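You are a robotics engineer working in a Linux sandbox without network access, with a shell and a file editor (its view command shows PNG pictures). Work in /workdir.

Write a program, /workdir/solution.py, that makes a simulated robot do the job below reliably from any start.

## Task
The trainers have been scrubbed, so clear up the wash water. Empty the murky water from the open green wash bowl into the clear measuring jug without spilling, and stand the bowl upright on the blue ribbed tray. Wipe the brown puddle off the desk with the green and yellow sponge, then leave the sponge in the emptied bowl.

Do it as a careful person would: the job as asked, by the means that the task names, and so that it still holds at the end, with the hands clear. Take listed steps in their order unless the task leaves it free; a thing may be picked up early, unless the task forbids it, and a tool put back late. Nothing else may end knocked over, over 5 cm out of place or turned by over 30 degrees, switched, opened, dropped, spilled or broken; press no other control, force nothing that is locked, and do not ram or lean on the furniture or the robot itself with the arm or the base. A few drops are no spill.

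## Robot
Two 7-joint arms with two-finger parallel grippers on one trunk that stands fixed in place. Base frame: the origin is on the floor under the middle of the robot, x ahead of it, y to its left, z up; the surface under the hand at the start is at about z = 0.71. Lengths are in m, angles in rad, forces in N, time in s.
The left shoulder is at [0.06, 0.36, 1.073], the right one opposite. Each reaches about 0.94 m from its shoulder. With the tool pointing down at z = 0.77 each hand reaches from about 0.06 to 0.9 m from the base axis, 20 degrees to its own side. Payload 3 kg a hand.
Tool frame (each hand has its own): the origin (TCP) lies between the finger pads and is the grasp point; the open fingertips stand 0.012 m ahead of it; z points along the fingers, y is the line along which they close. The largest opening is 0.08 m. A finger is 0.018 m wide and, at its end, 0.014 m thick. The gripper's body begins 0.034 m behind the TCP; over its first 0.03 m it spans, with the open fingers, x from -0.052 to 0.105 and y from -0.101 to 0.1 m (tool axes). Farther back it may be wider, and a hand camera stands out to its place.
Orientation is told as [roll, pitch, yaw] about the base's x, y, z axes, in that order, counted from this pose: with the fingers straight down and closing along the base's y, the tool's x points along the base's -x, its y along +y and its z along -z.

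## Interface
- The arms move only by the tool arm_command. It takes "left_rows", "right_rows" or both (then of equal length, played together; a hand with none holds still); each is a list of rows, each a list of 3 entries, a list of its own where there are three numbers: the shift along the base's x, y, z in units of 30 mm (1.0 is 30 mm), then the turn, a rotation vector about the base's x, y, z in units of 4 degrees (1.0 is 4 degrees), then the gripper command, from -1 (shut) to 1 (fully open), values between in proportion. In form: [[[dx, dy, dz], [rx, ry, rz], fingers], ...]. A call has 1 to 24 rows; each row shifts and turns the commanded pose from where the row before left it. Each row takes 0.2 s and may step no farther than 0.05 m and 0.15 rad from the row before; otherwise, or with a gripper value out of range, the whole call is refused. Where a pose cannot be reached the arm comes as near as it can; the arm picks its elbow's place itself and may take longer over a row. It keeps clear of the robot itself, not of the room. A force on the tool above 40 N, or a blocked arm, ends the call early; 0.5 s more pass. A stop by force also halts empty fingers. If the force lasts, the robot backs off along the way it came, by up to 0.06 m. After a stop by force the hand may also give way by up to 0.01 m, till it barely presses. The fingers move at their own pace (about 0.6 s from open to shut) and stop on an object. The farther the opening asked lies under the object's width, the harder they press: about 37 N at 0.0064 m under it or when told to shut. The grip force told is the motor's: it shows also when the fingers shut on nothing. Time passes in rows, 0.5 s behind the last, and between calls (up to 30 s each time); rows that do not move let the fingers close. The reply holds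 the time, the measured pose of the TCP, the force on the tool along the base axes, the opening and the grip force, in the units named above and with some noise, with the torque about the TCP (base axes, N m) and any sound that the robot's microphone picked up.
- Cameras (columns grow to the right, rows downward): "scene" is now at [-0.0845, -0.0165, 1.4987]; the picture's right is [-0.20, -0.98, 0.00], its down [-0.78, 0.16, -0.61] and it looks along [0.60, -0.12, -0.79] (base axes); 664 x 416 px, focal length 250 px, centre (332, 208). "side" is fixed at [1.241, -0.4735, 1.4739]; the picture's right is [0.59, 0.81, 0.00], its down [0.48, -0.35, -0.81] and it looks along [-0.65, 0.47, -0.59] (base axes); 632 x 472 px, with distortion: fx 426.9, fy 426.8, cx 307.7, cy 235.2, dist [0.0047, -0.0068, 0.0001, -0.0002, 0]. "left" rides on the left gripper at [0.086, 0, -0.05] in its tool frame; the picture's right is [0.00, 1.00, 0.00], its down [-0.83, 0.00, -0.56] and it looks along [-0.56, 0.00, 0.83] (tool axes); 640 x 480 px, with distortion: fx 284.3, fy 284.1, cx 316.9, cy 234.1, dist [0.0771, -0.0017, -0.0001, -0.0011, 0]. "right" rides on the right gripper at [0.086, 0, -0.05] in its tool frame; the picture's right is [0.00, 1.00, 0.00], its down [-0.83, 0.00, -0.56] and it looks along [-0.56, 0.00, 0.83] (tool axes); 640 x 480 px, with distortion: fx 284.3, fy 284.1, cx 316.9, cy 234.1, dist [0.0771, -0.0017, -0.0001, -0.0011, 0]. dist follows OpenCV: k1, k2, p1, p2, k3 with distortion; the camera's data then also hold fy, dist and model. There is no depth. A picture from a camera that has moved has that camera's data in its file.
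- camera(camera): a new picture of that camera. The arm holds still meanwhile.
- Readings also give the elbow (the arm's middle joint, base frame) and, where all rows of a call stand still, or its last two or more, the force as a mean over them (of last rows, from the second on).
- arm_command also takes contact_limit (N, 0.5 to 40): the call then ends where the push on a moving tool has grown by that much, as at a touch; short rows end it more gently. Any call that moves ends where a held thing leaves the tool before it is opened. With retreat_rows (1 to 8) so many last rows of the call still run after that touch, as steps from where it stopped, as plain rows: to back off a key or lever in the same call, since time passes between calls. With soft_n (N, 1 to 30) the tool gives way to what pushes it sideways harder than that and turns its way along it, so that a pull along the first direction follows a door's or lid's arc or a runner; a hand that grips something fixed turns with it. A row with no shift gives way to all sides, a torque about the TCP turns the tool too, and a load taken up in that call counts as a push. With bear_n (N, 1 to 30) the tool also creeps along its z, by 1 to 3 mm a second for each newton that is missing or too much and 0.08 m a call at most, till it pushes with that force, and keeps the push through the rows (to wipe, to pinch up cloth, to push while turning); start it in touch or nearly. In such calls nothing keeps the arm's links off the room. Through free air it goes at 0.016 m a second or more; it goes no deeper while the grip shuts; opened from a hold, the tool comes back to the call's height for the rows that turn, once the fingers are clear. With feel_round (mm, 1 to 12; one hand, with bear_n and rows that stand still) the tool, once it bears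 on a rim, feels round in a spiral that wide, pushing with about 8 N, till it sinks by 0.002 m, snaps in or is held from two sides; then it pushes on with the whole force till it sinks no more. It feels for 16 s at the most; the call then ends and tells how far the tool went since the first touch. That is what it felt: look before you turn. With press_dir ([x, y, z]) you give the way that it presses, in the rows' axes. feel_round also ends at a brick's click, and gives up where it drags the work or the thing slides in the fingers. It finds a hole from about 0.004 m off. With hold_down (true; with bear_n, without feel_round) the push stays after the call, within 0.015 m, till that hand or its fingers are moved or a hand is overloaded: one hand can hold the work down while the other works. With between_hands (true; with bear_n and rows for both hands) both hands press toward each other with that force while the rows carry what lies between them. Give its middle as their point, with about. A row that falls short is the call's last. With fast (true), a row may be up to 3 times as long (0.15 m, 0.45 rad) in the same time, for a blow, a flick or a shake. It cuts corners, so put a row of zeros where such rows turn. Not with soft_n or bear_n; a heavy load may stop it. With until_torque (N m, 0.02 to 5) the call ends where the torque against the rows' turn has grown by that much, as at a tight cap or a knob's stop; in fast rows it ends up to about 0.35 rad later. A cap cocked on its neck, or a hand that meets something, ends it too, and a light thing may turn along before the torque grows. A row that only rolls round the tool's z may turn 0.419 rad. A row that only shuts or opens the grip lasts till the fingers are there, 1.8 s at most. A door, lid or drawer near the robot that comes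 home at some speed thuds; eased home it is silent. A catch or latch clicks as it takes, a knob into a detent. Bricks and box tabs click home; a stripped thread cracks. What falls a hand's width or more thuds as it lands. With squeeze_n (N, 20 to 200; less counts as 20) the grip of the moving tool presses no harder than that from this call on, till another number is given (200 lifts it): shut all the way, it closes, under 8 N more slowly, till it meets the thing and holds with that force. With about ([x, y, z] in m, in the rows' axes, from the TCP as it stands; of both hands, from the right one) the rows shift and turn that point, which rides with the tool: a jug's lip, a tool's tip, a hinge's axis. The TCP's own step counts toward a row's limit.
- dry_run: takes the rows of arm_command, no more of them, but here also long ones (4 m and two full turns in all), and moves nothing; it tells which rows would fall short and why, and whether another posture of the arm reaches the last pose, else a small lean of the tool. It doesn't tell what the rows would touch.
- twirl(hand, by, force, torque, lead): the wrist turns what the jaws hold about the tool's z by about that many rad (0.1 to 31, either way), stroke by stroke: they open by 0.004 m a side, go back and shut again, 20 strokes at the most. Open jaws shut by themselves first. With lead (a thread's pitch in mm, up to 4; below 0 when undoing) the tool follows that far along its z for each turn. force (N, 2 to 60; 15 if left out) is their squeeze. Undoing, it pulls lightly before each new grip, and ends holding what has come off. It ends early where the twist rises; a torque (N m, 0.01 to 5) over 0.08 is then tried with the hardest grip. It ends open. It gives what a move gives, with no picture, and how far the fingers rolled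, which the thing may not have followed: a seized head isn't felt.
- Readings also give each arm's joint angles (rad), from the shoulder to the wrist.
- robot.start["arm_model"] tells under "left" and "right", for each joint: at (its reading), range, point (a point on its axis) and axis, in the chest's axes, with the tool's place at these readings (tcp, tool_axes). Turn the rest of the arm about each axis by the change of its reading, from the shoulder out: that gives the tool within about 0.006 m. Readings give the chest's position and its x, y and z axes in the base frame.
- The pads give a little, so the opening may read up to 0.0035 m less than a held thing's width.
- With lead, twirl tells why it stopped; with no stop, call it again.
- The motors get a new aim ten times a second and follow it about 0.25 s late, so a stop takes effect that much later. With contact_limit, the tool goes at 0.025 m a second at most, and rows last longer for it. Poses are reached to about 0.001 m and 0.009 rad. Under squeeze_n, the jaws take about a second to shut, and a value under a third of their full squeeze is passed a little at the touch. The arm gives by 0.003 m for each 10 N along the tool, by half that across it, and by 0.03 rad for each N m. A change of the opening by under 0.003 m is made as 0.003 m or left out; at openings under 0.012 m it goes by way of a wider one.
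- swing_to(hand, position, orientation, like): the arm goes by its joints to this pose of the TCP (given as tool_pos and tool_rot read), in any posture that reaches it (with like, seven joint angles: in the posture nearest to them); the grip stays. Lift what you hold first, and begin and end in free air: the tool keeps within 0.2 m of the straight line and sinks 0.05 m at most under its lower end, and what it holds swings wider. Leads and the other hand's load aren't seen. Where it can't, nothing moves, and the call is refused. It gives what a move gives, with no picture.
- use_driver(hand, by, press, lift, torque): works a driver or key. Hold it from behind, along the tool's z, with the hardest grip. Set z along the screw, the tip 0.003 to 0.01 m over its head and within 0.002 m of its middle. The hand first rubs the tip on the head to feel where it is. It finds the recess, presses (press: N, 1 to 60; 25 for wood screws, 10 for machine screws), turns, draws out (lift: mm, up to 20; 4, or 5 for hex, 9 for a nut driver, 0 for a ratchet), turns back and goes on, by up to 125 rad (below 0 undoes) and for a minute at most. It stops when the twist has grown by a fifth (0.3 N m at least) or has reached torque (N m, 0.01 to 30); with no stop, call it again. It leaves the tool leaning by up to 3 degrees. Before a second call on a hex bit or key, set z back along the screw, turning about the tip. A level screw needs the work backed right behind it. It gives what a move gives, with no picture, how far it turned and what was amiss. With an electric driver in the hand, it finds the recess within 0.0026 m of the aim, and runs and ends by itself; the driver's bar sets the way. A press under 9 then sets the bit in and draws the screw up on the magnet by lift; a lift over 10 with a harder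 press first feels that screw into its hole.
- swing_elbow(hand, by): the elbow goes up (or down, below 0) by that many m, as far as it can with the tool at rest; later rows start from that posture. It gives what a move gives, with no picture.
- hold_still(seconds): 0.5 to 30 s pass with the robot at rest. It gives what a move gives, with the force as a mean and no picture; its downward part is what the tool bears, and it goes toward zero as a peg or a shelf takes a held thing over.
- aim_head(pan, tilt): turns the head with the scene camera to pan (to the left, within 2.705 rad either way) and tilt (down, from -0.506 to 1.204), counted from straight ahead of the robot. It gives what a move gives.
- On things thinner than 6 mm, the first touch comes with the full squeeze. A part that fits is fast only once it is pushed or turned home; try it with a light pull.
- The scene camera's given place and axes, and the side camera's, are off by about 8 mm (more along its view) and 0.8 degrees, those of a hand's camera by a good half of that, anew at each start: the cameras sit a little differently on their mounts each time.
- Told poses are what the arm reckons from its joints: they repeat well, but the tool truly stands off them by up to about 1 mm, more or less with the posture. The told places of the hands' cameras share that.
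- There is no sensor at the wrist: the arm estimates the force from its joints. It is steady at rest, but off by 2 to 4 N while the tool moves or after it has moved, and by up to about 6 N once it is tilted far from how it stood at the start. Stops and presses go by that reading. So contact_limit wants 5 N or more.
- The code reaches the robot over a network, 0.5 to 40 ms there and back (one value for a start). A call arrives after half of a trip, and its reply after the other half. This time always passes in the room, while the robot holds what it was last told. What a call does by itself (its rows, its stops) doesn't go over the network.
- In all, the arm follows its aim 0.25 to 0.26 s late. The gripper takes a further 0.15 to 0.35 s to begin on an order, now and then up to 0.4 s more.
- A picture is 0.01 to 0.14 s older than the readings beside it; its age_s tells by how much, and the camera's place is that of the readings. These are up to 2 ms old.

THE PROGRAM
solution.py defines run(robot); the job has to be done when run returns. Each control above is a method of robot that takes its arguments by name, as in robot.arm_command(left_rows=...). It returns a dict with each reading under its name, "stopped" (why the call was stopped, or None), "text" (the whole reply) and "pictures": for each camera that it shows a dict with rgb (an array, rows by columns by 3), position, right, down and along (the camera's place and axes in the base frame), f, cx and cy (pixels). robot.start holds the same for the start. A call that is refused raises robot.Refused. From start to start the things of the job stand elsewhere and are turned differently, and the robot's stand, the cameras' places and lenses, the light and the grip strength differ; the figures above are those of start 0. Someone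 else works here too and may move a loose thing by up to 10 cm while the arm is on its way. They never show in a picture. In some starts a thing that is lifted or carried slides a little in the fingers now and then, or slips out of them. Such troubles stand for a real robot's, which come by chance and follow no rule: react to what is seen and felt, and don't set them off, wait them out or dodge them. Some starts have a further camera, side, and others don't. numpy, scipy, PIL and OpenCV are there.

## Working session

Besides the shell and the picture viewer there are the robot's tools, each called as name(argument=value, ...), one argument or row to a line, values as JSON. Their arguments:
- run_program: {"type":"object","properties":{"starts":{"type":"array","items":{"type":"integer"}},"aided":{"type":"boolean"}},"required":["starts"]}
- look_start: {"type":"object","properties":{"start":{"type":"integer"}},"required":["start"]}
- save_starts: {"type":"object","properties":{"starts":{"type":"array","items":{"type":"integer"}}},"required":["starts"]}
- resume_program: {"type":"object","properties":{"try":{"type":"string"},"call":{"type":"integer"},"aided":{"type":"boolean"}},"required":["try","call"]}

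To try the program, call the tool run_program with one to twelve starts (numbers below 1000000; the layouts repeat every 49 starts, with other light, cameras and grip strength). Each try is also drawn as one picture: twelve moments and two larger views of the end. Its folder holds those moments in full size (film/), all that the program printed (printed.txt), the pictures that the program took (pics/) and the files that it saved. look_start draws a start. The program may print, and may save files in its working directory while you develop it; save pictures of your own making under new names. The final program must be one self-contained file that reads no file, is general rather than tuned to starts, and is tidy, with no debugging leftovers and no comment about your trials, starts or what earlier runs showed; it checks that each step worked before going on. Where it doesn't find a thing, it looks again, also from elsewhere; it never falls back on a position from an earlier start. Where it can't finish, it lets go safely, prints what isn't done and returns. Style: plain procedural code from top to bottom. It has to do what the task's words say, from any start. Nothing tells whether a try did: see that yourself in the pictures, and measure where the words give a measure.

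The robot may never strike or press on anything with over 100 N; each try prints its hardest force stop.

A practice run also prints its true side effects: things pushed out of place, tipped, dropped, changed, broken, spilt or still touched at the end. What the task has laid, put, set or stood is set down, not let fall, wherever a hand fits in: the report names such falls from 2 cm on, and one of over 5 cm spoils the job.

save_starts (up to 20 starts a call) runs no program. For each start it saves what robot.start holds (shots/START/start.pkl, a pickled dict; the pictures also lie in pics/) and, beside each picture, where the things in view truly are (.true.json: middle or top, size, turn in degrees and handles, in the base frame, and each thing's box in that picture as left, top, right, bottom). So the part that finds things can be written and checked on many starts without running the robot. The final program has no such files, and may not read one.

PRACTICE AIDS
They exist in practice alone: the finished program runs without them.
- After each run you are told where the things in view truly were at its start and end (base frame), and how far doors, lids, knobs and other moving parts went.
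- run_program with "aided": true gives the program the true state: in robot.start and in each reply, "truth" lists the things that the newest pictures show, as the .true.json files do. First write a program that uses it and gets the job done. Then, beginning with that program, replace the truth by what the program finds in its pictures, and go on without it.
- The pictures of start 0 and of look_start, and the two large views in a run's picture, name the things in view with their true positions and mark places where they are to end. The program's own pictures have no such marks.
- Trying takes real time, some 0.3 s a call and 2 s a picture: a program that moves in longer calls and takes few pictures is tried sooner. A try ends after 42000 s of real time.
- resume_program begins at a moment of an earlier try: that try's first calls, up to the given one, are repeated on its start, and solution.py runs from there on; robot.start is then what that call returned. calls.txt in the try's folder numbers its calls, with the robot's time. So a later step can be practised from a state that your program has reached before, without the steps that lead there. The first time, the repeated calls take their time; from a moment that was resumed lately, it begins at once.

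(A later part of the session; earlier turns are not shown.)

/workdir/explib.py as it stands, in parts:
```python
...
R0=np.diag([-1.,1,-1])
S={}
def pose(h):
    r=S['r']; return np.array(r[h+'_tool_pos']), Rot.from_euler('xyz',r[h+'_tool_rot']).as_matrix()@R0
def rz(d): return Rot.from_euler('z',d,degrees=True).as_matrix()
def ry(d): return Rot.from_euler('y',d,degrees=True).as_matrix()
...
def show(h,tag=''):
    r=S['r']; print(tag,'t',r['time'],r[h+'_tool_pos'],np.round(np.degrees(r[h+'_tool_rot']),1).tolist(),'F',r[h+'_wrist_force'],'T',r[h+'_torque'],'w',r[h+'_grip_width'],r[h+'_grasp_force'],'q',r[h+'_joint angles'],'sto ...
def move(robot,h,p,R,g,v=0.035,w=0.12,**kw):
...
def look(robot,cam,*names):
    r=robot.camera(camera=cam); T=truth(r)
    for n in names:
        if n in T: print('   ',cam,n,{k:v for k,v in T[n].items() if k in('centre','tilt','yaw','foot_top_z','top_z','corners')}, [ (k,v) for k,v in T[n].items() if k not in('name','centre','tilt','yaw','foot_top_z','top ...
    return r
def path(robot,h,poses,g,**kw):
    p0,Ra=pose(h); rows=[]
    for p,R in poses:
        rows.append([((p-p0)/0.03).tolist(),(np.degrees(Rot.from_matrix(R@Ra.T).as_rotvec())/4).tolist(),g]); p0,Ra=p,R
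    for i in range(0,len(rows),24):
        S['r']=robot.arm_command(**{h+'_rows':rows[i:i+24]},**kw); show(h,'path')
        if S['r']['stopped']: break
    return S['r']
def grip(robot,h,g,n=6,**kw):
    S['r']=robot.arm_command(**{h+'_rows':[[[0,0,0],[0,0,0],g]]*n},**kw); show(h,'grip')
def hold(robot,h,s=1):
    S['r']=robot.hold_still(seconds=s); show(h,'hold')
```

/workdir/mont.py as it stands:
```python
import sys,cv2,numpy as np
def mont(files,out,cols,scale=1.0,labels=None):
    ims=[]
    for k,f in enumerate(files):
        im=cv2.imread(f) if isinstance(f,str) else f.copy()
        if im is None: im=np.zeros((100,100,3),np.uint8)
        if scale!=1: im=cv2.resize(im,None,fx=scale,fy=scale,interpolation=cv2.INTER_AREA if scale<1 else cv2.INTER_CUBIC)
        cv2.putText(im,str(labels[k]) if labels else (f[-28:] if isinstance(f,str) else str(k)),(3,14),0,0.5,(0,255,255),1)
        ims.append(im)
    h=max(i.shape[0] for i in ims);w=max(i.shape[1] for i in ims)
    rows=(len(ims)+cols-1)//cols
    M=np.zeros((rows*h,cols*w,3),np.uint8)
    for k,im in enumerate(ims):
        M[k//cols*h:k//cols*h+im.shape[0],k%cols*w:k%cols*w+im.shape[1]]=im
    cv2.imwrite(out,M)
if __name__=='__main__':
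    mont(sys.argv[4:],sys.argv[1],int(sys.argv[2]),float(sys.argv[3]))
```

View /workdir/v/a.png

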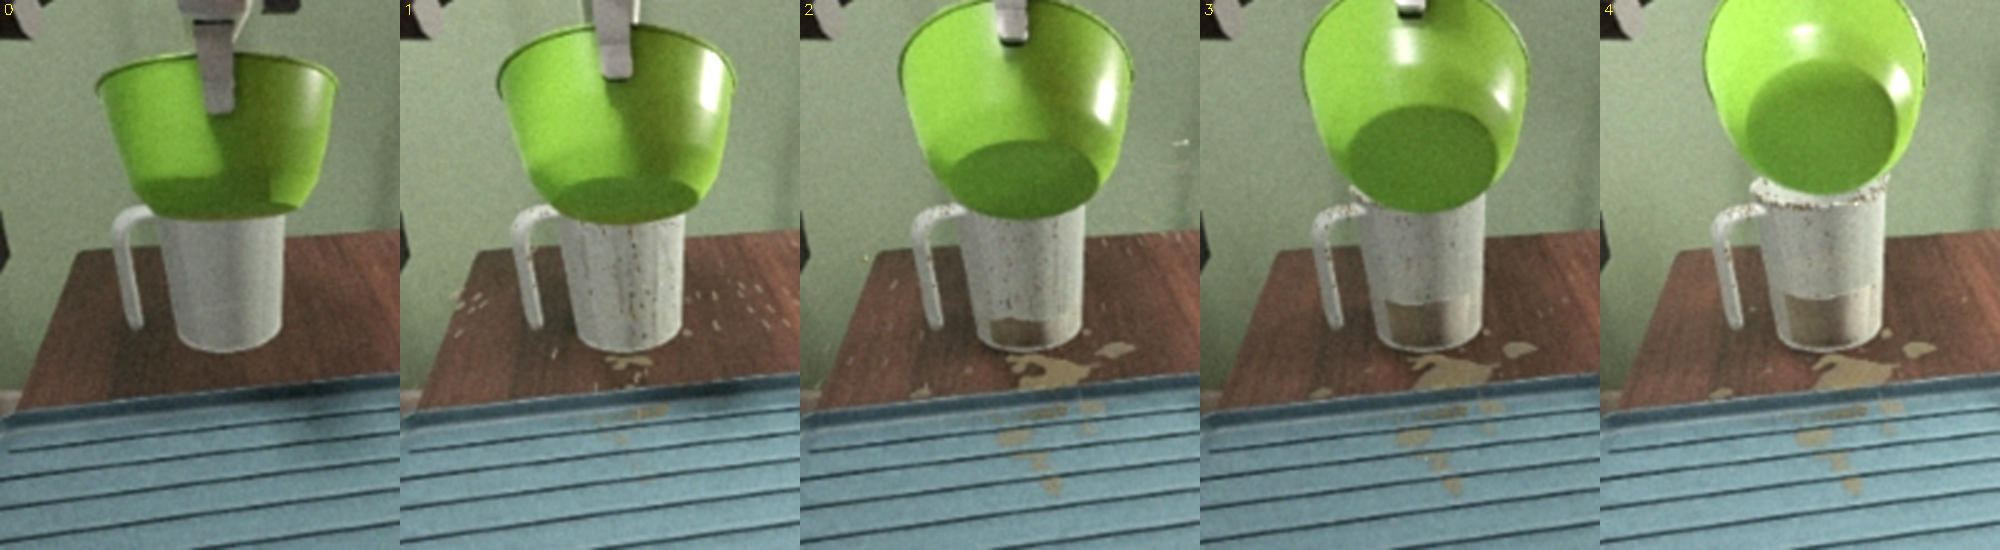

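View /workdir/runs/004_start0/film.png

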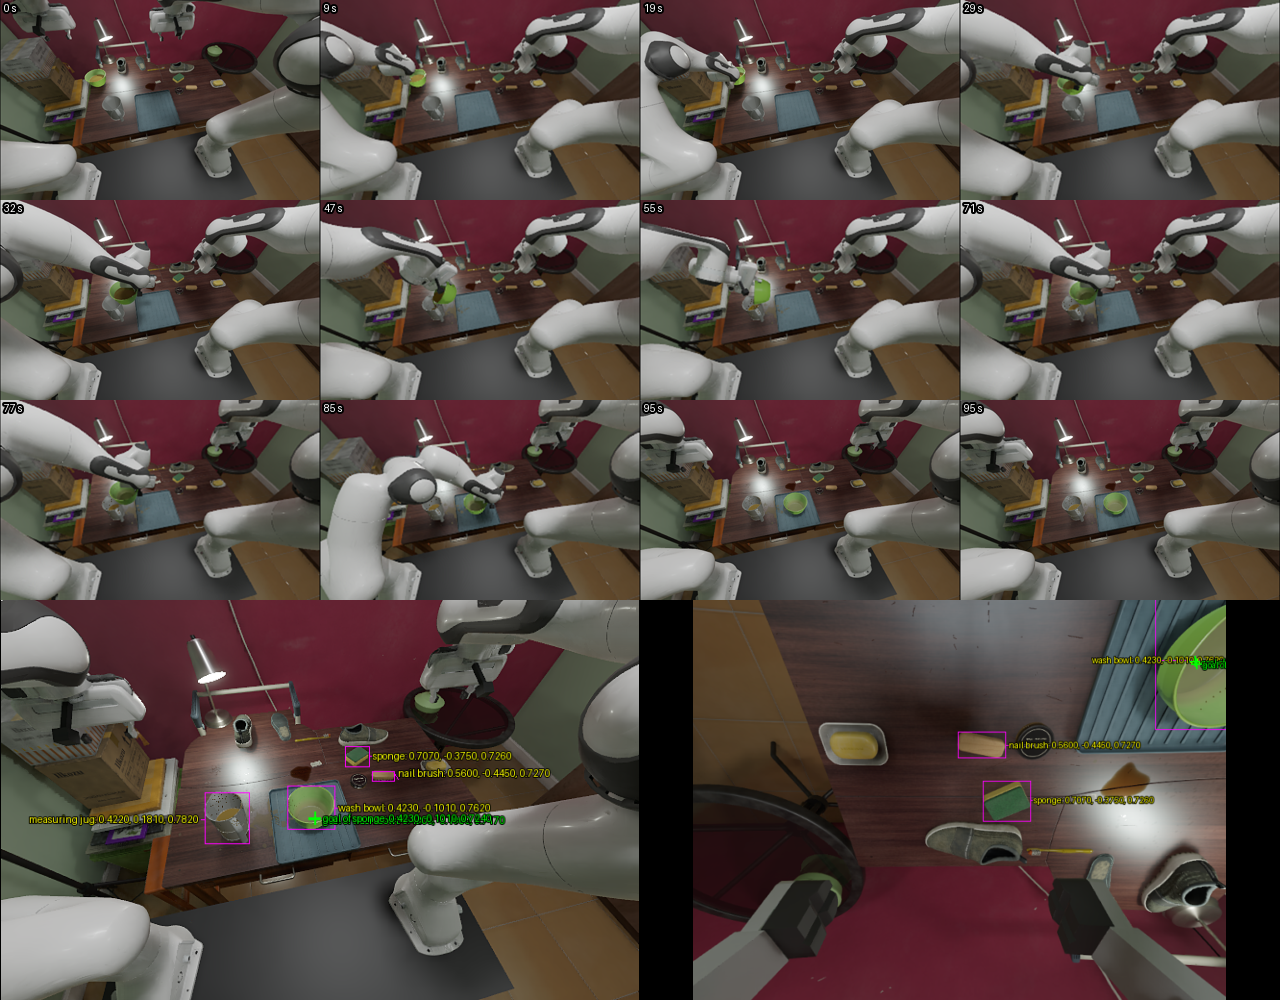

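```bash
cd /workdir; sed -n 14,26p runs/004_start0/calls.txt; cat > body.py <<'E'
def run(robot):
    S['r']=robot.start
    b=np.array([0.808,0.349,0.799]); j=np.array([0.4376,0.189,0.855])
    Rg=ry(-13)@rz(-90)@R0; z=Rg[:,2]
    pg=b+[-0.0805,0,0]+0.022*z
    tool=lambda c,B:(c+B@(pg-b),B@Rg)
    move(robot,'right',[0.65,-0.2,1.0],rz(150)@R0,1)
    move(robot,'right',[0.62,0.14,0.85],rz(180)@ry(-35)@R0,1); look(robot,'right')
    B=rz(90); u=B[:,0]
    def at(th):
        Bt=B@ry(th); H=np.interp(th,[0,25,40,60,80],[0.105,0.065,0.045,0.028,0.02])
        return tool(j-0.02*u+[0,0,H]-0.0825*Bt[:,0],Bt)
    path(robot,'left',[at(t) for t in np.linspace(0,24,13)[1:]],-1); look(robot,'right')
    for t0 in range(24,84,6):
        path(robot,'left',[at(t) for t in np.linspace(t0,t0+6,7)[1:]],-1)
        look(robot,'right','wash bowl')
E
cat explib.py body.py > solution.py
```

```text
14 23.5 s camera
15 29.1 s arm_command
16 32.0 s arm_command
17 32.0 s camera
18 32.0 s camera
19 32.0 s camera
20 34.9 s arm_command
21 35.9 s hold_still
22 35.9 s camera
23 38.9 s arm_command
24 39.9 s hold_still
25 39.9 s camera
26 42.8 s arm_command
```

resume_program(
  try="runs/004_start0",
  call=18,
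  aided=true,
)

```text
start 0: the program ran to its end; ended at 62 s after 25 calls; force stops 0; side effects: bowl tipped; spilled 6 ml or g; bowl is still touched; sponge was laid on the spill, not wiped over it; picture: runs/005_start0/film.png
truly, at the start (base frame, m): wash bowl middle [0.808, 0.349, 0.755], turned 83.0 degrees; measuring jug middle [0.422, 0.181, 0.782], turned -153.0 degrees; drying tray top [0.42, -0.1, 0.717], turned -90.0 degrees; sponge middle [0.707, -0.375, 0.726]
truly, at the end (base frame, m): wash bowl middle [0.44, 0.114, 0.953], turned 178.0 degrees; measuring jug middle [0.422, 0.181, 0.782], turned -153.0 degrees; drying tray top [0.42, -0.1, 0.717], turned -90.0 degrees; sponge middle [0.707, -0.375, 0.726]; drying tray middle [0.42, -0.1, 0.719], turned -90.0 degrees; sticker middle [0.712, -0.18, 0.71], turned -80.0 degrees; left desk drawer middle [0.411, 0.06, 0.615], slid to 0.0 (shut 0.0, open 0.26); left trainer middle [1.01, 0.141, 0.763], turned 1.0 degrees; left insole middle [0.965, -0.059, 0.712], turned 8.0 degrees; right insole middle [0.969, -0.068, 0.716], turned 6.0 degrees; yellow toothbrush middle [0.89, -0.199, 0.718], turned -90.0 degrees; black tin lid middle [0.558, -0.335, 0.727], turned -90.0 degrees; black polish tin middle [0.558, -0.335, 0.719], turned -90.0 degrees
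truly, parts that move: right desk drawer slides from 0 (shut) to 260 (open) mm: 0 at the start, 0 to 0 on the way, 0 at the end; lamp head turns from 0 (shut) to 30 (open) degrees: 0.1 at the start, 0.1 to 0.1 on the way, 0.1 at the end; lamp switch turns from 0 (shut) to 60 (open) degrees: 60 at the start, 60 to 60 on the way, 60 at the end; left desk drawer slides from 0 (shut) to 260 (open) mm: 0 at the start, 0 to 0 on the way, 0 at the end
 36.9 q [0.48, -0.086, 0.201, 2.489, 0.627, 0.569, 0.175] stop None []
    right wash bowl {'centre': [0.44, 0.075, 0.917], 'yaw': 172.0, 'tilt': 37, 'foot_top_z': [0.826, 1.008]} []
path t 49.9 [0.4378, 0.0369, 0.9882] [-28.8, -0.1, -0.1] F [0.1, 0.0, -5.4] T [-0.32, 0.06, 0.0] w 0.003 36.8 q [0.489, -0.119, 0.166, 2.513, 0.82, 0.578, -0.009] stop None []
    right wash bowl {'centre': [0.44, 0.076, 0.92], 'yaw': 173.0, 'tilt': 43, 'foot_top_z': [0.824, 1.016]} []
path t 51.6 [0.4377, 0.0474, 0.997] [-35.2, 0.3, 0.1] F [0.7, -0.4, -3.9] T [-0.17, 0.07, -0.13] w 0.003 37.3 q [0.492, -0.154, 0.119, 2.536, 0.997, 0.623, -0.178] stop None []
    right wash bowl {'centre': [0.44, 0.078, 0.925], 'yaw': 174.0, 'tilt': 49, 'foot_top_z': [0.826, 1.024]} []
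path t 53.3 [0.4379, 0.0584, 1.0031] [-41.1, 0.1, 0.1] F [0.2, -0.2, -2.4] T [-0.09, 0.06, -0.07] w 0.003 37.0 q [0.49, -0.182, 0.073, 2.56, 1.136, 0.674, -0.33] stop None []
    right wash bowl {'centre': [0.44, 0.082, 0.928], 'yaw': 174.0, 'tilt': 55, 'foot_top_z': [0.826, 1.03]} []
path t 55.1 [0.4366, 0.0718, 1.0086] [-47.2, -0.4, 0.1] F [-0.4, -2.0, -2.8] T [0.02, -0.09, -0.02] w 0.003 36.8 q [0.482, -0.211, 0.021, 2.59, 1.258, 0.742, -0.475] stop None []
    right wash bowl {'centre': [0.44, 0.087, 0.932], 'yaw': 175.0, 'tilt': 61, 'foot_top_z': [0.828, 1.036]} []
path t 56.8 [0.4378, 0.0856, 1.0163] [-53.1, 0.1, -0.3] F [0.0, -1.2, -2.0] T [0.03, -0.07, -0.08] w 0.003 37.3 q [0.459, -0.227, -0.035, 2.606, 1.323, 0.845, -0.571] stop None []
    right wash bowl {'centre': [0.44, 0.093, 0.938], 'yaw': 175.0, 'tilt': 67, 'foot_top_z': [0.835, 1.042]} []
path t 58.5 [0.4376, 0.0996, 1.0221] [-58.8, -0.2, 0.3] F [0.1, -0.9, -1.0] T [0.03, -0.09, -0.07] w 0.003 37.0 q [0.44, -0.243, -0.087, 2.632, 1.391, 0.93, -0.663] stop None []
    right wash bowl {'centre': [0.44, 0.099, 0.944], 'yaw': 177.0, 'tilt': 73, 'foot_top_z': [0.841, 1.047]} []
path t 60.2 [0.4376, 0.1149, 1.0258] [-65.1, 0.0, -0.1] F [-0.1, -1.7, -1.1] T [0.09, -0.11, -0.06] w 0.003 37.1 q [0.412, -0.236, -0.148, 2.648, 1.429, 1.052, -0.75] stop None []
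    right wash bowl {'centre': [0.44, 0.106, 0.948], 'yaw': 177.0, 'tilt': 79, 'foot_top_z': [0.847, 1.048]} []
path t 62.0 [0.4375, 0.1309, 1.0298] [-70.9, 0.3, -0.1] F [-1.4, -1.9, -0.2] T [0.17, -0.15, 0.12] w 0.003 36.8 q [0.384, -0.222, -0.206, 2.66, 1.452, 1.169, -0.815] stop None []
    right wash bowl {'centre': [0.44, 0.114, 0.953], 'yaw': 178.0, 'tilt': 85, 'foot_top_z': [0.856, 1.05]} []
```

```bash
cd /workdir; ls runs/005_start0/pics/*right.png | tr '\n' ' '; python3 - <<'E'
import cv2,glob
from mont import mont
F=sorted(glob.glob('runs/005_start0/pics/*_right.png'))[-12:]
ims=[cv2.convertScaleAbs(cv2.imread(f)[::-1,::-1][:,60:520],alpha=1.3) for f in F]
mont(ims,'v/a.png',4,1,[f[-13:] for f in F])
E
```

```text
runs/005_start0/pics/023_right.png runs/005_start0/pics/028_right.png runs/005_start0/pics/030_right.png runs/005_start0/pics/032_right.png runs/005_start0/pics/035_right.png runs/005_start0/pics/037_right.png runs/005_start0/pics/039_right.png runs/005_start0/pics/042_right.png runs/005_start0/pics/044_right.png runs/005_start0/pics/046_right.png runs/005_start0/pics/049_right.png runs/005_start0/pics/051_right.png runs/005_start0/pics/053_right.png 
```

View /workdir/v/a.png

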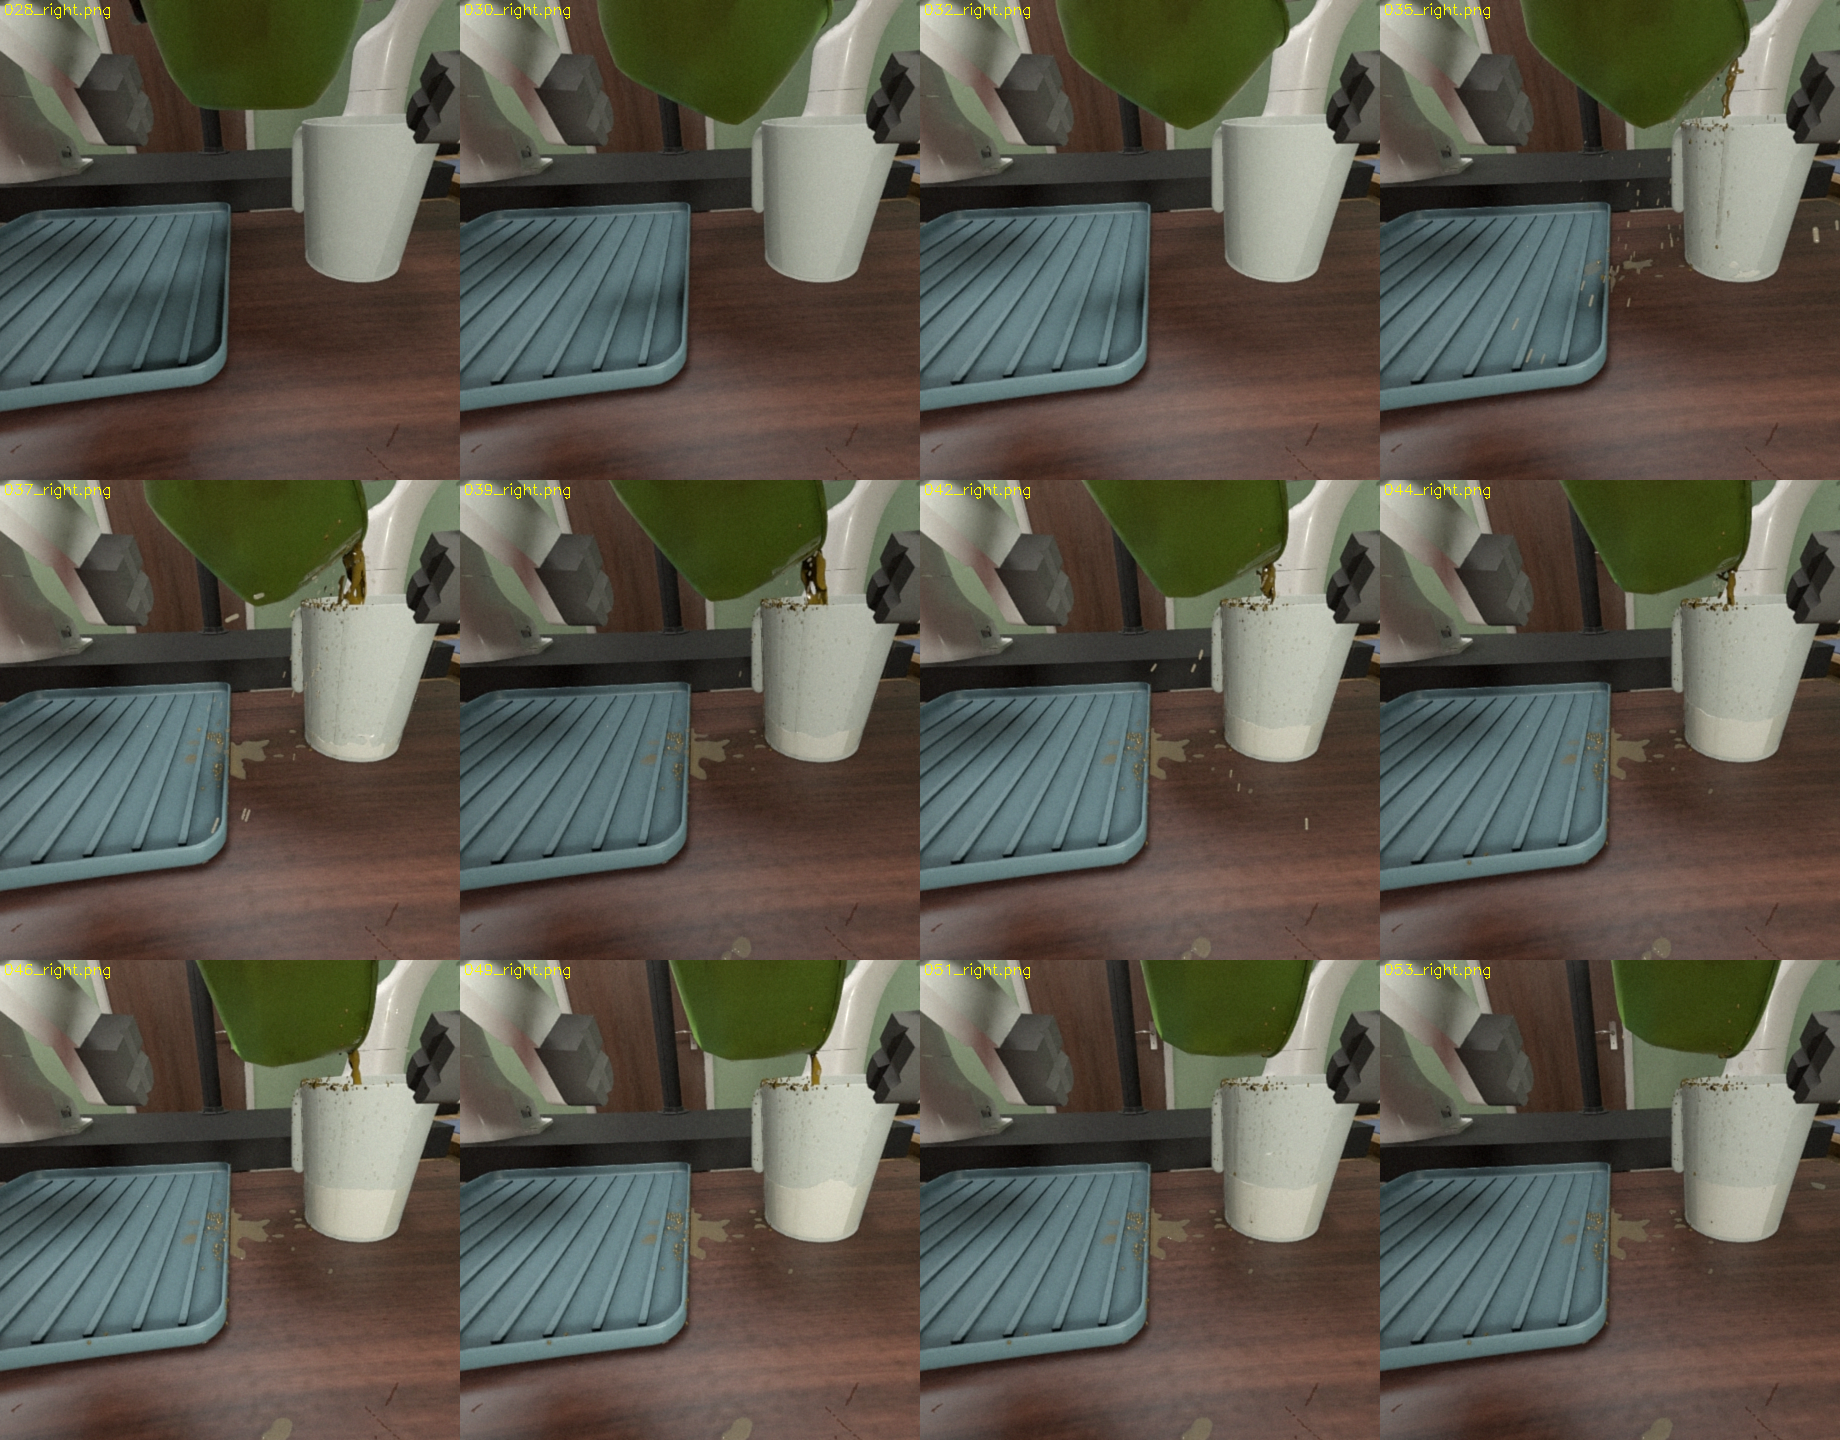

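```bash
cd /workdir; cat > body_pour.py <<'E'
PROF=np.array([[0.0825,0],[0.0805,0.004],[0.074,0.035],[0.069,0.058],[0.063,0.075],[0.052,0.089]])
def run(robot):
    S['r']=robot.start
    b=np.array([0.808,0.349,0.799]); j=np.array([0.4376,0.189,0.855])
    Rg=ry(-13)@rz(-90)@R0; z=Rg[:,2]
    pg=b+[-0.0805,0,0]+0.022*z
    tool=lambda c,B:(c+B@(pg-b),B@Rg)
    B=rz(90); u=B[:,0]
    def at(th):
        Bt=B@ry(th); t=np.radians(th)
        H=0.012+np.max(PROF[:,1]*np.cos(t)-(0.0825-PROF[:,0])*np.sin(t))
        return tool(j+np.interp(th,[45,75],[D0,D1])*u+[0,0,H]-0.0825*Bt[:,0],Bt)
    move(robot,'left',*at(0),-1,v=0.01)
    path(robot,'left',[at(t) for t in np.linspace(0,22,13)[1:]],-1)
    ts=np.arange(22,100,RATE)[1:]
    for i in range(0,len(ts),24):
        path(robot,'left',[at(t) for t in ts[i:i+24]],-1)
        look(robot,'right')
    hold(robot,'left',2)
    path(robot,'left',[at(t) for t in np.linspace(100,0,25)[1:]],-1); hold(robot,'left',2);look(robot,'right')
E
mk(){ (cat explib.py; echo "D0,D1,RATE=$1,$2,$3"; cat body_pour.py) > solution.py; }; mk 0.015 0.0 1.0; sed -n 1,30p runs/005_start0/calls.txt | tail -14
```

```text
17 32.0 s camera
18 32.0 s camera
19 36.1 s arm_command
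20 41.6 s arm_command
21 41.6 s camera
22 44.5 s arm_command
23 44.5 s camera
24 46.2 s arm_command
25 46.2 s camera
26 48.1 s arm_command
27 48.1 s camera
28 49.9 s arm_command
29 49.9 s camera
30 51.6 s arm_command
```

resume_program(
  try="runs/005_start0",
  call=21,
  aided=true,
)

```text
start 0: the program ran to its end; ended at 74 s after 14 calls; force stops 0; side effects: bowl is still touched; sponge was laid on the spill, not wiped over it; picture: runs/006_start0/film.png
truly, at the start (base frame, m): wash bowl middle [0.808, 0.349, 0.755], turned 83.0 degrees; measuring jug middle [0.422, 0.181, 0.782], turned -153.0 degrees; drying tray top [0.42, -0.1, 0.717], turned -90.0 degrees; sponge middle [0.707, -0.375, 0.726]
truly, at the end (base frame, m): wash bowl middle [0.44, 0.12, 0.909], turned 171.0 degrees; measuring jug middle [0.422, 0.181, 0.782], turned -153.0 degrees; drying tray top [0.42, -0.1, 0.717], turned -90.0 degrees; sponge middle [0.707, -0.375, 0.726]; drying tray middle [0.42, -0.1, 0.719], turned -90.0 degrees; sticker middle [0.712, -0.18, 0.71], turned -80.0 degrees; left desk drawer middle [0.411, 0.06, 0.615], slid to 0.0 (shut 0.0, open 0.26); left trainer middle [1.01, 0.141, 0.763], turned 1.0 degrees; left insole middle [0.965, -0.059, 0.712], turned 8.0 degrees; right insole middle [0.969, -0.068, 0.716], turned 6.0 degrees; yellow toothbrush middle [0.89, -0.199, 0.718], turned -90.0 degrees; black tin lid middle [0.558, -0.335, 0.727], turned -90.0 degrees; black polish tin middle [0.558, -0.335, 0.719], turned -90.0 degrees
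truly, parts that move: left desk drawer slides from 0 (shut) to 260 (open) mm: 0 at the start, 0 to 0 on the way, 0 at the end; right desk drawer slides from 0 (shut) to 260 (open) mm: 0 at the start, 0 to 0 on the way, 0 at the end
move t 43.3 [0.4372, 0.0461, 0.9347] [13.3, 0.1, 0.1] F [0.6, 1.3, -4.9] T [-0.7, 0.0, 0.12] w 0.003 37.2 q [0.522, 0.11, 0.222, 2.288, -0.243, 0.92, 0.911] stop None []
path t 46.2 [0.4382, 0.0491, 0.9772] [-8.9, -0.1, -0.1] F [-0.3, 0.6, -6.1] T [-0.37, 0.03, -0.03] w 0.003 36.9 q [0.482, -0.08, 0.183, 2.454, 0.216, 0.681, 0.501] stop None []
path t 51.6 [0.4374, 0.0785, 1.0061] [-33.0, -0.1, 0.0] F [0.4, -0.5, -4.1] T [-0.29, 0.0, -0.05] w 0.003 37.3 q [0.545, -0.222, 0.005, 2.58, 0.874, 0.651, -0.129] stop None []
path t 57.0 [0.4367, 0.1176, 1.0154] [-57.1, 0.4, 0.1] F [-0.2, -2.2, -1.8] T [0.15, -0.06, -0.07] w 0.003 37.2 q [0.531, -0.257, -0.215, 2.648, 1.312, 0.916, -0.644] stop None []
path t 62.3 [0.4381, 0.1783, 1.026] [-81.2, -0.1, 0.1] F [-0.5, -1.8, 0.2] T [0.26, -0.1, 0.06] w 0.003 37.1 q [0.422, -0.145, -0.452, 2.667, 1.426, 1.407, -0.955] stop None []
path t 63.8 [0.4378, 0.1927, 1.0263] [-85.9, 0.0, -0.1] F [0.2, -1.8, 0.3] T [0.27, -0.01, -0.01] w 0.003 37.2 q [0.394, -0.091, -0.494, 2.655, 1.426, 1.527, -1.004] stop None []
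hold t 66.3 [0.4377, 0.1926, 1.0265] [-85.9, 0.0, -0.1] F [0.1, -1.8, 0.3] T [0.28, -0.01, -0.02] w 0.003 36.5 q [0.396, -0.093, -0.494, 2.656, 1.426, 1.525, -1.002] stop None []
path t 71.7 [0.4378, 0.0456, 0.9346] [12.9, 0.1, 0.0] F [0.3, 0.8, -0.2] T [-0.3, 0.23, 0.26] w 0.003 37.3 q [0.525, 0.11, 0.216, 2.29, -0.239, 0.913, 0.904] stop None []
hold t 74.2 [0.4379, 0.0456, 0.9345] [12.8, 0.1, 0.1] F [0.3, 0.7, -0.4] T [-0.29, 0.26, 0.22] w 0.003 37.3 q [0.525, 0.11, 0.215, 2.29, -0.237, 0.913, 0.904] stop None []
```

```bash
cd /workdir; cat > pv.py <<'E'
import cv2,glob,sys
from mont import mont
ims=[];L=[]
for r in sys.argv[1:]:
    F=sorted(glob.glob(f'runs/{r}_start0/pics/*_right.png'))[-5:]
    ims+=[cv2.convertScaleAbs(cv2.imread(f)[::-1,::-1][:380,200:560],alpha=1.3) for f in F]; L+=[r+f[-14:] for f in F]
mont(ims,'v/a.png',5,1,L)
E
python3 pv.py 006
```

```text
(no output)
```

View /workdir/v/a.png

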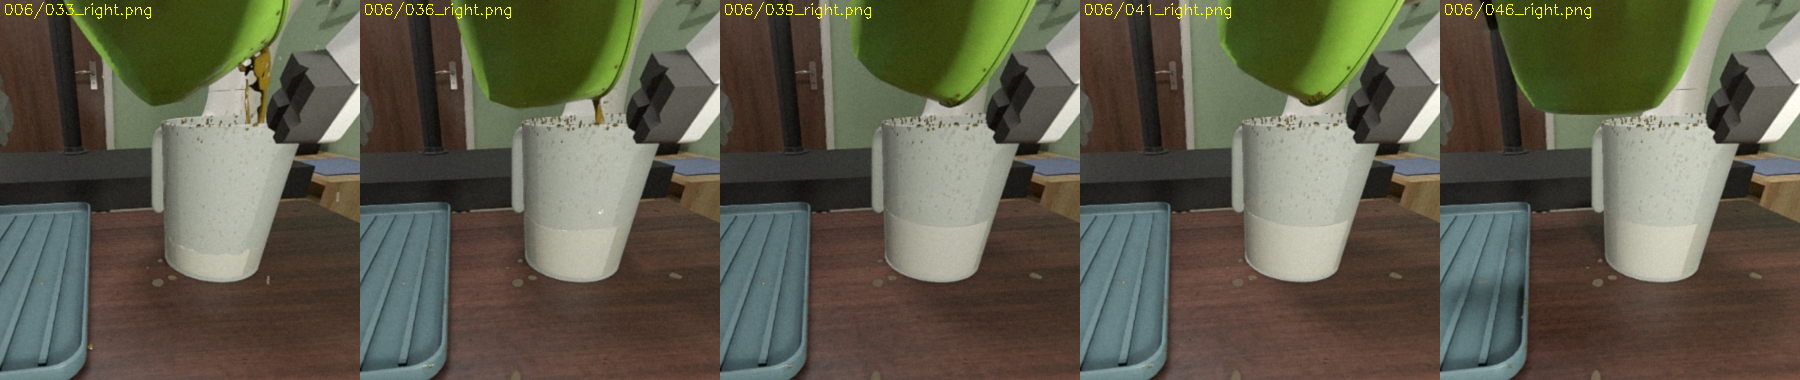

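```bash
cd /workdir; cat > mkp.sh <<'E'
(cat explib.py; echo "D0,D1,RATE=$1,$2,$3"; echo "def show(*a): pass"; cat body_pour.py) > solution.py
E
python3 - <<'E'
s=open('body_pour.py').read()
s=s.replace("        look(robot,'right')\n","        if i<len(ts)*0.55: look(robot,'right')\n")
s+="""    move(robot,'left',[0.4,0.3,1.15],pose('left')[1],-1)
    move(robot,'right',[0.55,0.1,1.0],rz(180)@ry(10)@R0,1); look(robot,'right')
"""
open('body_pour.py','w').write(s)
E
sh mkp.sh 0.012 0.0 2.0
```

```text
(no output)
```

resume_program(
  try="runs/005_start0",
  call=21,
)

```text
start 0: the program ran to its end; ended at 72 s after 12 calls; force stops 0; side effects: bowl is still touched; sponge was laid on the spill, not wiped over it; picture: runs/007_start0/film.png
truly, at the start (base frame, m): wash bowl middle [0.808, 0.349, 0.755], turned 83.0 degrees; measuring jug middle [0.422, 0.181, 0.782], turned -153.0 degrees; drying tray top [0.42, -0.1, 0.717], turned -90.0 degrees; sponge middle [0.707, -0.375, 0.726]
truly, at the end (base frame, m): wash bowl middle [0.402, 0.375, 1.126], turned 171.0 degrees; measuring jug middle [0.422, 0.181, 0.782], turned -153.0 degrees; drying tray top [0.42, -0.1, 0.717], turned -90.0 degrees; sponge middle [0.707, -0.375, 0.726]; drying tray middle [0.42, -0.1, 0.719], turned -90.0 degrees; left desk drawer middle [0.411, 0.06, 0.615], slid to 0.0 (shut 0.0, open 0.26); sticker middle [0.712, -0.18, 0.71], turned -80.0 degrees
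truly, parts that move: left desk drawer slides from 0 (shut) to 260 (open) mm: 0 at the start, 0 to 0 on the way, 0 at the end; right desk drawer slides from 0 (shut) to 260 (open) mm: 0 at the start, 0 to 0 on the way, 0 at the end
```

```bash
cd /workdir; sh mkp.sh 0.012 0.0 0.5
```

```text
(no output)
```

resume_program(
  try="runs/005_start0",
  call=21,
)

```text
start 0: the program ran to its end; ended at 97 s after 20 calls; force stops 0; side effects: spilled 5 ml or g; bowl is still touched; sponge was laid on the spill, not wiped over it; picture: runs/008_start0/film.png
truly, at the start (base frame, m): wash bowl middle [0.808, 0.349, 0.755], turned 83.0 degrees; measuring jug middle [0.422, 0.181, 0.782], turned -153.0 degrees; drying tray top [0.42, -0.1, 0.717], turned -90.0 degrees; sponge middle [0.707, -0.375, 0.726]
truly, at the end (base frame, m): wash bowl middle [0.402, 0.375, 1.125], turned 171.0 degrees; measuring jug middle [0.422, 0.181, 0.782], turned -153.0 degrees; drying tray top [0.42, -0.1, 0.717], turned -90.0 degrees; sponge middle [0.707, -0.375, 0.726]; drying tray middle [0.42, -0.1, 0.719], turned -90.0 degrees; left desk drawer middle [0.411, 0.06, 0.615], slid to 0.0 (shut 0.0, open 0.26); sticker middle [0.712, -0.18, 0.71], turned -80.0 degrees
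truly, parts that move: left desk drawer slides from 0 (shut) to 260 (open) mm: 0 at the start, 0 to 0 on the way, 0 at the end; right desk drawer slides from 0 (shut) to 260 (open) mm: 0 at the start, 0 to 0 on the way, 0 at the end
```

```bash
cd /workdir; sh mkp.sh 0.028 0.01 1.0
```

```text
(no output)
```

resume_program(
  try="runs/005_start0",
  call=21,
)

```text
start 0: the program ran to its end; ended at 80 s after 15 calls; force stops 0; side effects: bowl is still touched; sponge was laid on the spill, not wiped over it; picture: runs/009_start0/film.png
truly, at the start (base frame, m): wash bowl middle [0.808, 0.349, 0.755], turned 83.0 degrees; measuring jug middle [0.422, 0.181, 0.782], turned -153.0 degrees; drying tray top [0.42, -0.1, 0.717], turned -90.0 degrees; sponge middle [0.707, -0.375, 0.726]
truly, at the end (base frame, m): wash bowl middle [0.402, 0.374, 1.125], turned 171.0 degrees; measuring jug middle [0.422, 0.181, 0.782], turned -153.0 degrees; drying tray top [0.42, -0.1, 0.717], turned -90.0 degrees; sponge middle [0.707, -0.375, 0.726]; drying tray middle [0.42, -0.1, 0.719], turned -90.0 degrees; left desk drawer middle [0.411, 0.06, 0.615], slid to 0.0 (shut 0.0, open 0.26); sticker middle [0.712, -0.18, 0.71], turned -80.0 degrees
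truly, parts that move: left desk drawer slides from 0 (shut) to 260 (open) mm: 0 at the start, 0 to 0 on the way, 0 at the end; right desk drawer slides from 0 (shut) to 260 (open) mm: 0 at the start, 0 to 0 on the way, 0 at the end
```

```bash
cd /workdir; sh mkp.sh 0.0 -0.008 1.0
```

```text
(no output)
```

resume_program(
  try="runs/005_start0",
  call=21,
)

```text
start 0: the program ran to its end; ended at 80 s after 15 calls; force stops 0; side effects: bowl is still touched; sponge was laid on the spill, not wiped over it; picture: runs/010_start0/film.png
truly, at the start (base frame, m): wash bowl middle [0.808, 0.349, 0.755], turned 83.0 degrees; measuring jug middle [0.422, 0.181, 0.782], turned -153.0 degrees; drying tray top [0.42, -0.1, 0.717], turned -90.0 degrees; sponge middle [0.707, -0.375, 0.726]
truly, at the end (base frame, m): wash bowl middle [0.401, 0.374, 1.125], turned 171.0 degrees; measuring jug middle [0.422, 0.181, 0.782], turned -153.0 degrees; drying tray top [0.42, -0.1, 0.717], turned -90.0 degrees; sponge middle [0.707, -0.375, 0.726]; drying tray middle [0.42, -0.1, 0.719], turned -90.0 degrees; left desk drawer middle [0.411, 0.06, 0.615], slid to 0.0 (shut 0.0, open 0.26); sticker middle [0.712, -0.18, 0.71], turned -80.0 degrees
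truly, parts that move: left desk drawer slides from 0 (shut) to 260 (open) mm: 0 at the start, 0 to 0 on the way, 0 at the end; right desk drawer slides from 0 (shut) to 260 (open) mm: 0 at the start, 0 to 0 on the way, 0 at the end
```

```bash
cd /workdir; python3 - <<'E'
import cv2,glob
from mont import mont
ims=[];L=[]
for r,l in [('007','d12 r2'),('008','d12 r.5'),('009','d28 r1'),('010','d0 r1')]:
    F=sorted(glob.glob(f'runs/{r}_start0/pics/*_right.png'))
    ims+=[cv2.convertScaleAbs(cv2.imread(F[-1])[::-1,::-1],alpha=1.3)]; L+=[l]
mont(ims,'v/a.png',2,1,L)
E
```

```text
(no output)
```

View /workdir/v/a.png

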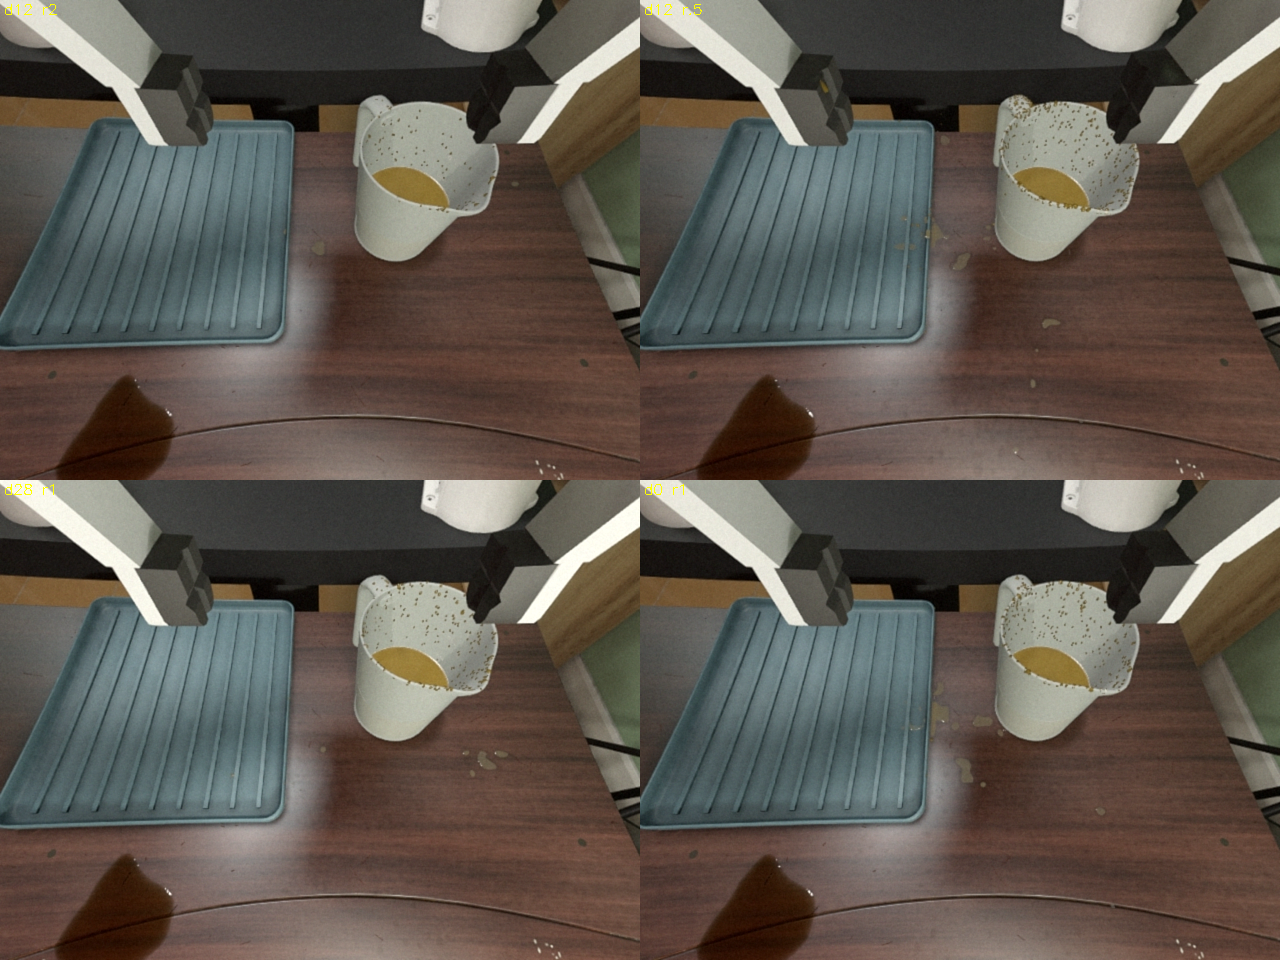

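```bash
cd /workdir; sh mkp.sh 0.012 0.0 3.2
```

```text
(no output)
```

resume_program(
  try="runs/005_start0",
  call=21,
)

```text
start 0: the program ran to its end; ended at 68 s after 11 calls; force stops 0; side effects: bowl is still touched; sponge was laid on the spill, not wiped over it; picture: runs/011_start0/film.png
truly, at the start (base frame, m): wash bowl middle [0.808, 0.349, 0.755], turned 83.0 degrees; measuring jug middle [0.422, 0.181, 0.782], turned -153.0 degrees; drying tray top [0.42, -0.1, 0.717], turned -90.0 degrees; sponge middle [0.707, -0.375, 0.726]
truly, at the end (base frame, m): wash bowl middle [0.402, 0.375, 1.125], turned 171.0 degrees; measuring jug middle [0.422, 0.181, 0.782], turned -153.0 degrees; drying tray top [0.42, -0.1, 0.717], turned -90.0 degrees; sponge middle [0.707, -0.375, 0.726]; drying tray middle [0.42, -0.1, 0.719], turned -90.0 degrees; left desk drawer middle [0.411, 0.06, 0.615], slid to 0.0 (shut 0.0, open 0.26); sticker middle [0.712, -0.18, 0.71], turned -80.0 degrees
truly, parts that move: left desk drawer slides from 0 (shut) to 260 (open) mm: 0 at the start, 0 to 0 on the way, 0 at the end; right desk drawer slides from 0 (shut) to 260 (open) mm: 0 at the start, 0 to 0 on the way, 0 at the end
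```

```bash
cd /workdir; sh mkp.sh 0.022 0.01 2.5; sed -i 's/j=np.array(\[0.4376,0.189,0.855\])/j=np.array([0.4376-0.008,0.189,0.855])/' solution.py
```

```text
(no output)
```

resume_program(
  try="runs/005_start0",
  call=21,
)

```text
start 0: the program ran to its end; ended at 70 s after 12 calls; force stops 0; side effects: bowl is still touched; sponge was laid on the spill, not wiped over it; picture: runs/012_start0/film.png
truly, at the start (base frame, m): wash bowl middle [0.808, 0.349, 0.755], turned 83.0 degrees; measuring jug middle [0.422, 0.181, 0.782], turned -153.0 degrees; drying tray top [0.42, -0.1, 0.717], turned -90.0 degrees; sponge middle [0.707, -0.375, 0.726]
truly, at the end (base frame, m): wash bowl middle [0.402, 0.374, 1.125], turned 171.0 degrees; measuring jug middle [0.422, 0.181, 0.782], turned -153.0 degrees; drying tray top [0.42, -0.1, 0.717], turned -90.0 degrees; sponge middle [0.707, -0.375, 0.726]; drying tray middle [0.42, -0.1, 0.719], turned -90.0 degrees; left desk drawer middle [0.411, 0.06, 0.615], slid to 0.0 (shut 0.0, open 0.26); sticker middle [0.712, -0.18, 0.71], turned -80.0 degrees
truly, parts that move: left desk drawer slides from 0 (shut) to 260 (open) mm: 0 at the start, 0 to 0 on the way, 0 at the end; right desk drawer slides from 0 (shut) to 260 (open) mm: 0 at the start, 0 to 0 on the way, 0 at the end
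```

```bash
cd /workdir; cat > body.py <<'E'
def run(robot):
    S['r']=robot.start
    s=np.array([0.707,-0.375,0.726]); yaw=np.degrees(np.arctan2(0.079,-0.044))-180  # long axis along tool x
    R=rz(yaw)@R0
    move(robot,'right',s+[0,0,0.12],R,1); look(robot,'right','sponge')
    move(robot,'right',[s[0],s[1],0.737],R,1,v=0.02); look(robot,'right','sponge'); hold(robot,'right',0.5)
    grip(robot,'right',0.045/0.04-1); look(robot,'right','sponge')
    move(robot,'right',s+[0,0,0.1],R,0.045/0.04-1); look(robot,'right','sponge'); g=0.045/0.04-1
    pu=np.array([0.672,-0.115])
    R=rz(-90)@R0
    move(robot,'right',[pu[0],pu[1]-0.07,0.83],R,g); look(robot,'right','sponge')
    move(robot,'right',[pu[0],pu[1]-0.07,0.75],R,g); hold(robot,'right',0.5)
    move(robot,'right',[pu[0],pu[1]-0.07,0.725],R,g,v=0.003,contact_limit=5); look(robot,'right','sponge')
    p,_=pose('right')
    for k in range(2):
        for dy in (0.14,-0.14):
            rows=[[[0,dy/14/0.03,0],[0,0,0],g]]*14
            S['r']=robot.arm_command(right_rows=rows,bear_n=6); show('right','wipe'); look(robot,'right','sponge')
        p,_=pose('right')
        move(robot,'right',p+[0,0,0.1],R,g); look(robot,'right','sponge')
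        if k==0: move(robot,'right',p+[0,0,0.002],R,g,v=0.015)
    c=np.array([0.423,-0.101])
    move(robot,'right',[c[0],c[1],0.88],R,g); look(robot,'right','sponge')
    move(robot,'right',[c[0],c[1],0.79],R,g); hold(robot,'right',0.5)
    move(robot,'right',[c[0],c[1],0.75],R,g,v=0.003,contact_limit=5); look(robot,'right','sponge','wash bowl')
    grip(robot,'right',0.8); look(robot,'right','sponge','wash bowl')
    move(robot,'right',[c[0],c[1],0.9],R,0.8); look(robot,'right','sponge','wash bowl')
E
cat explib.py body.py > solution.py
```

```text
(no output)
```

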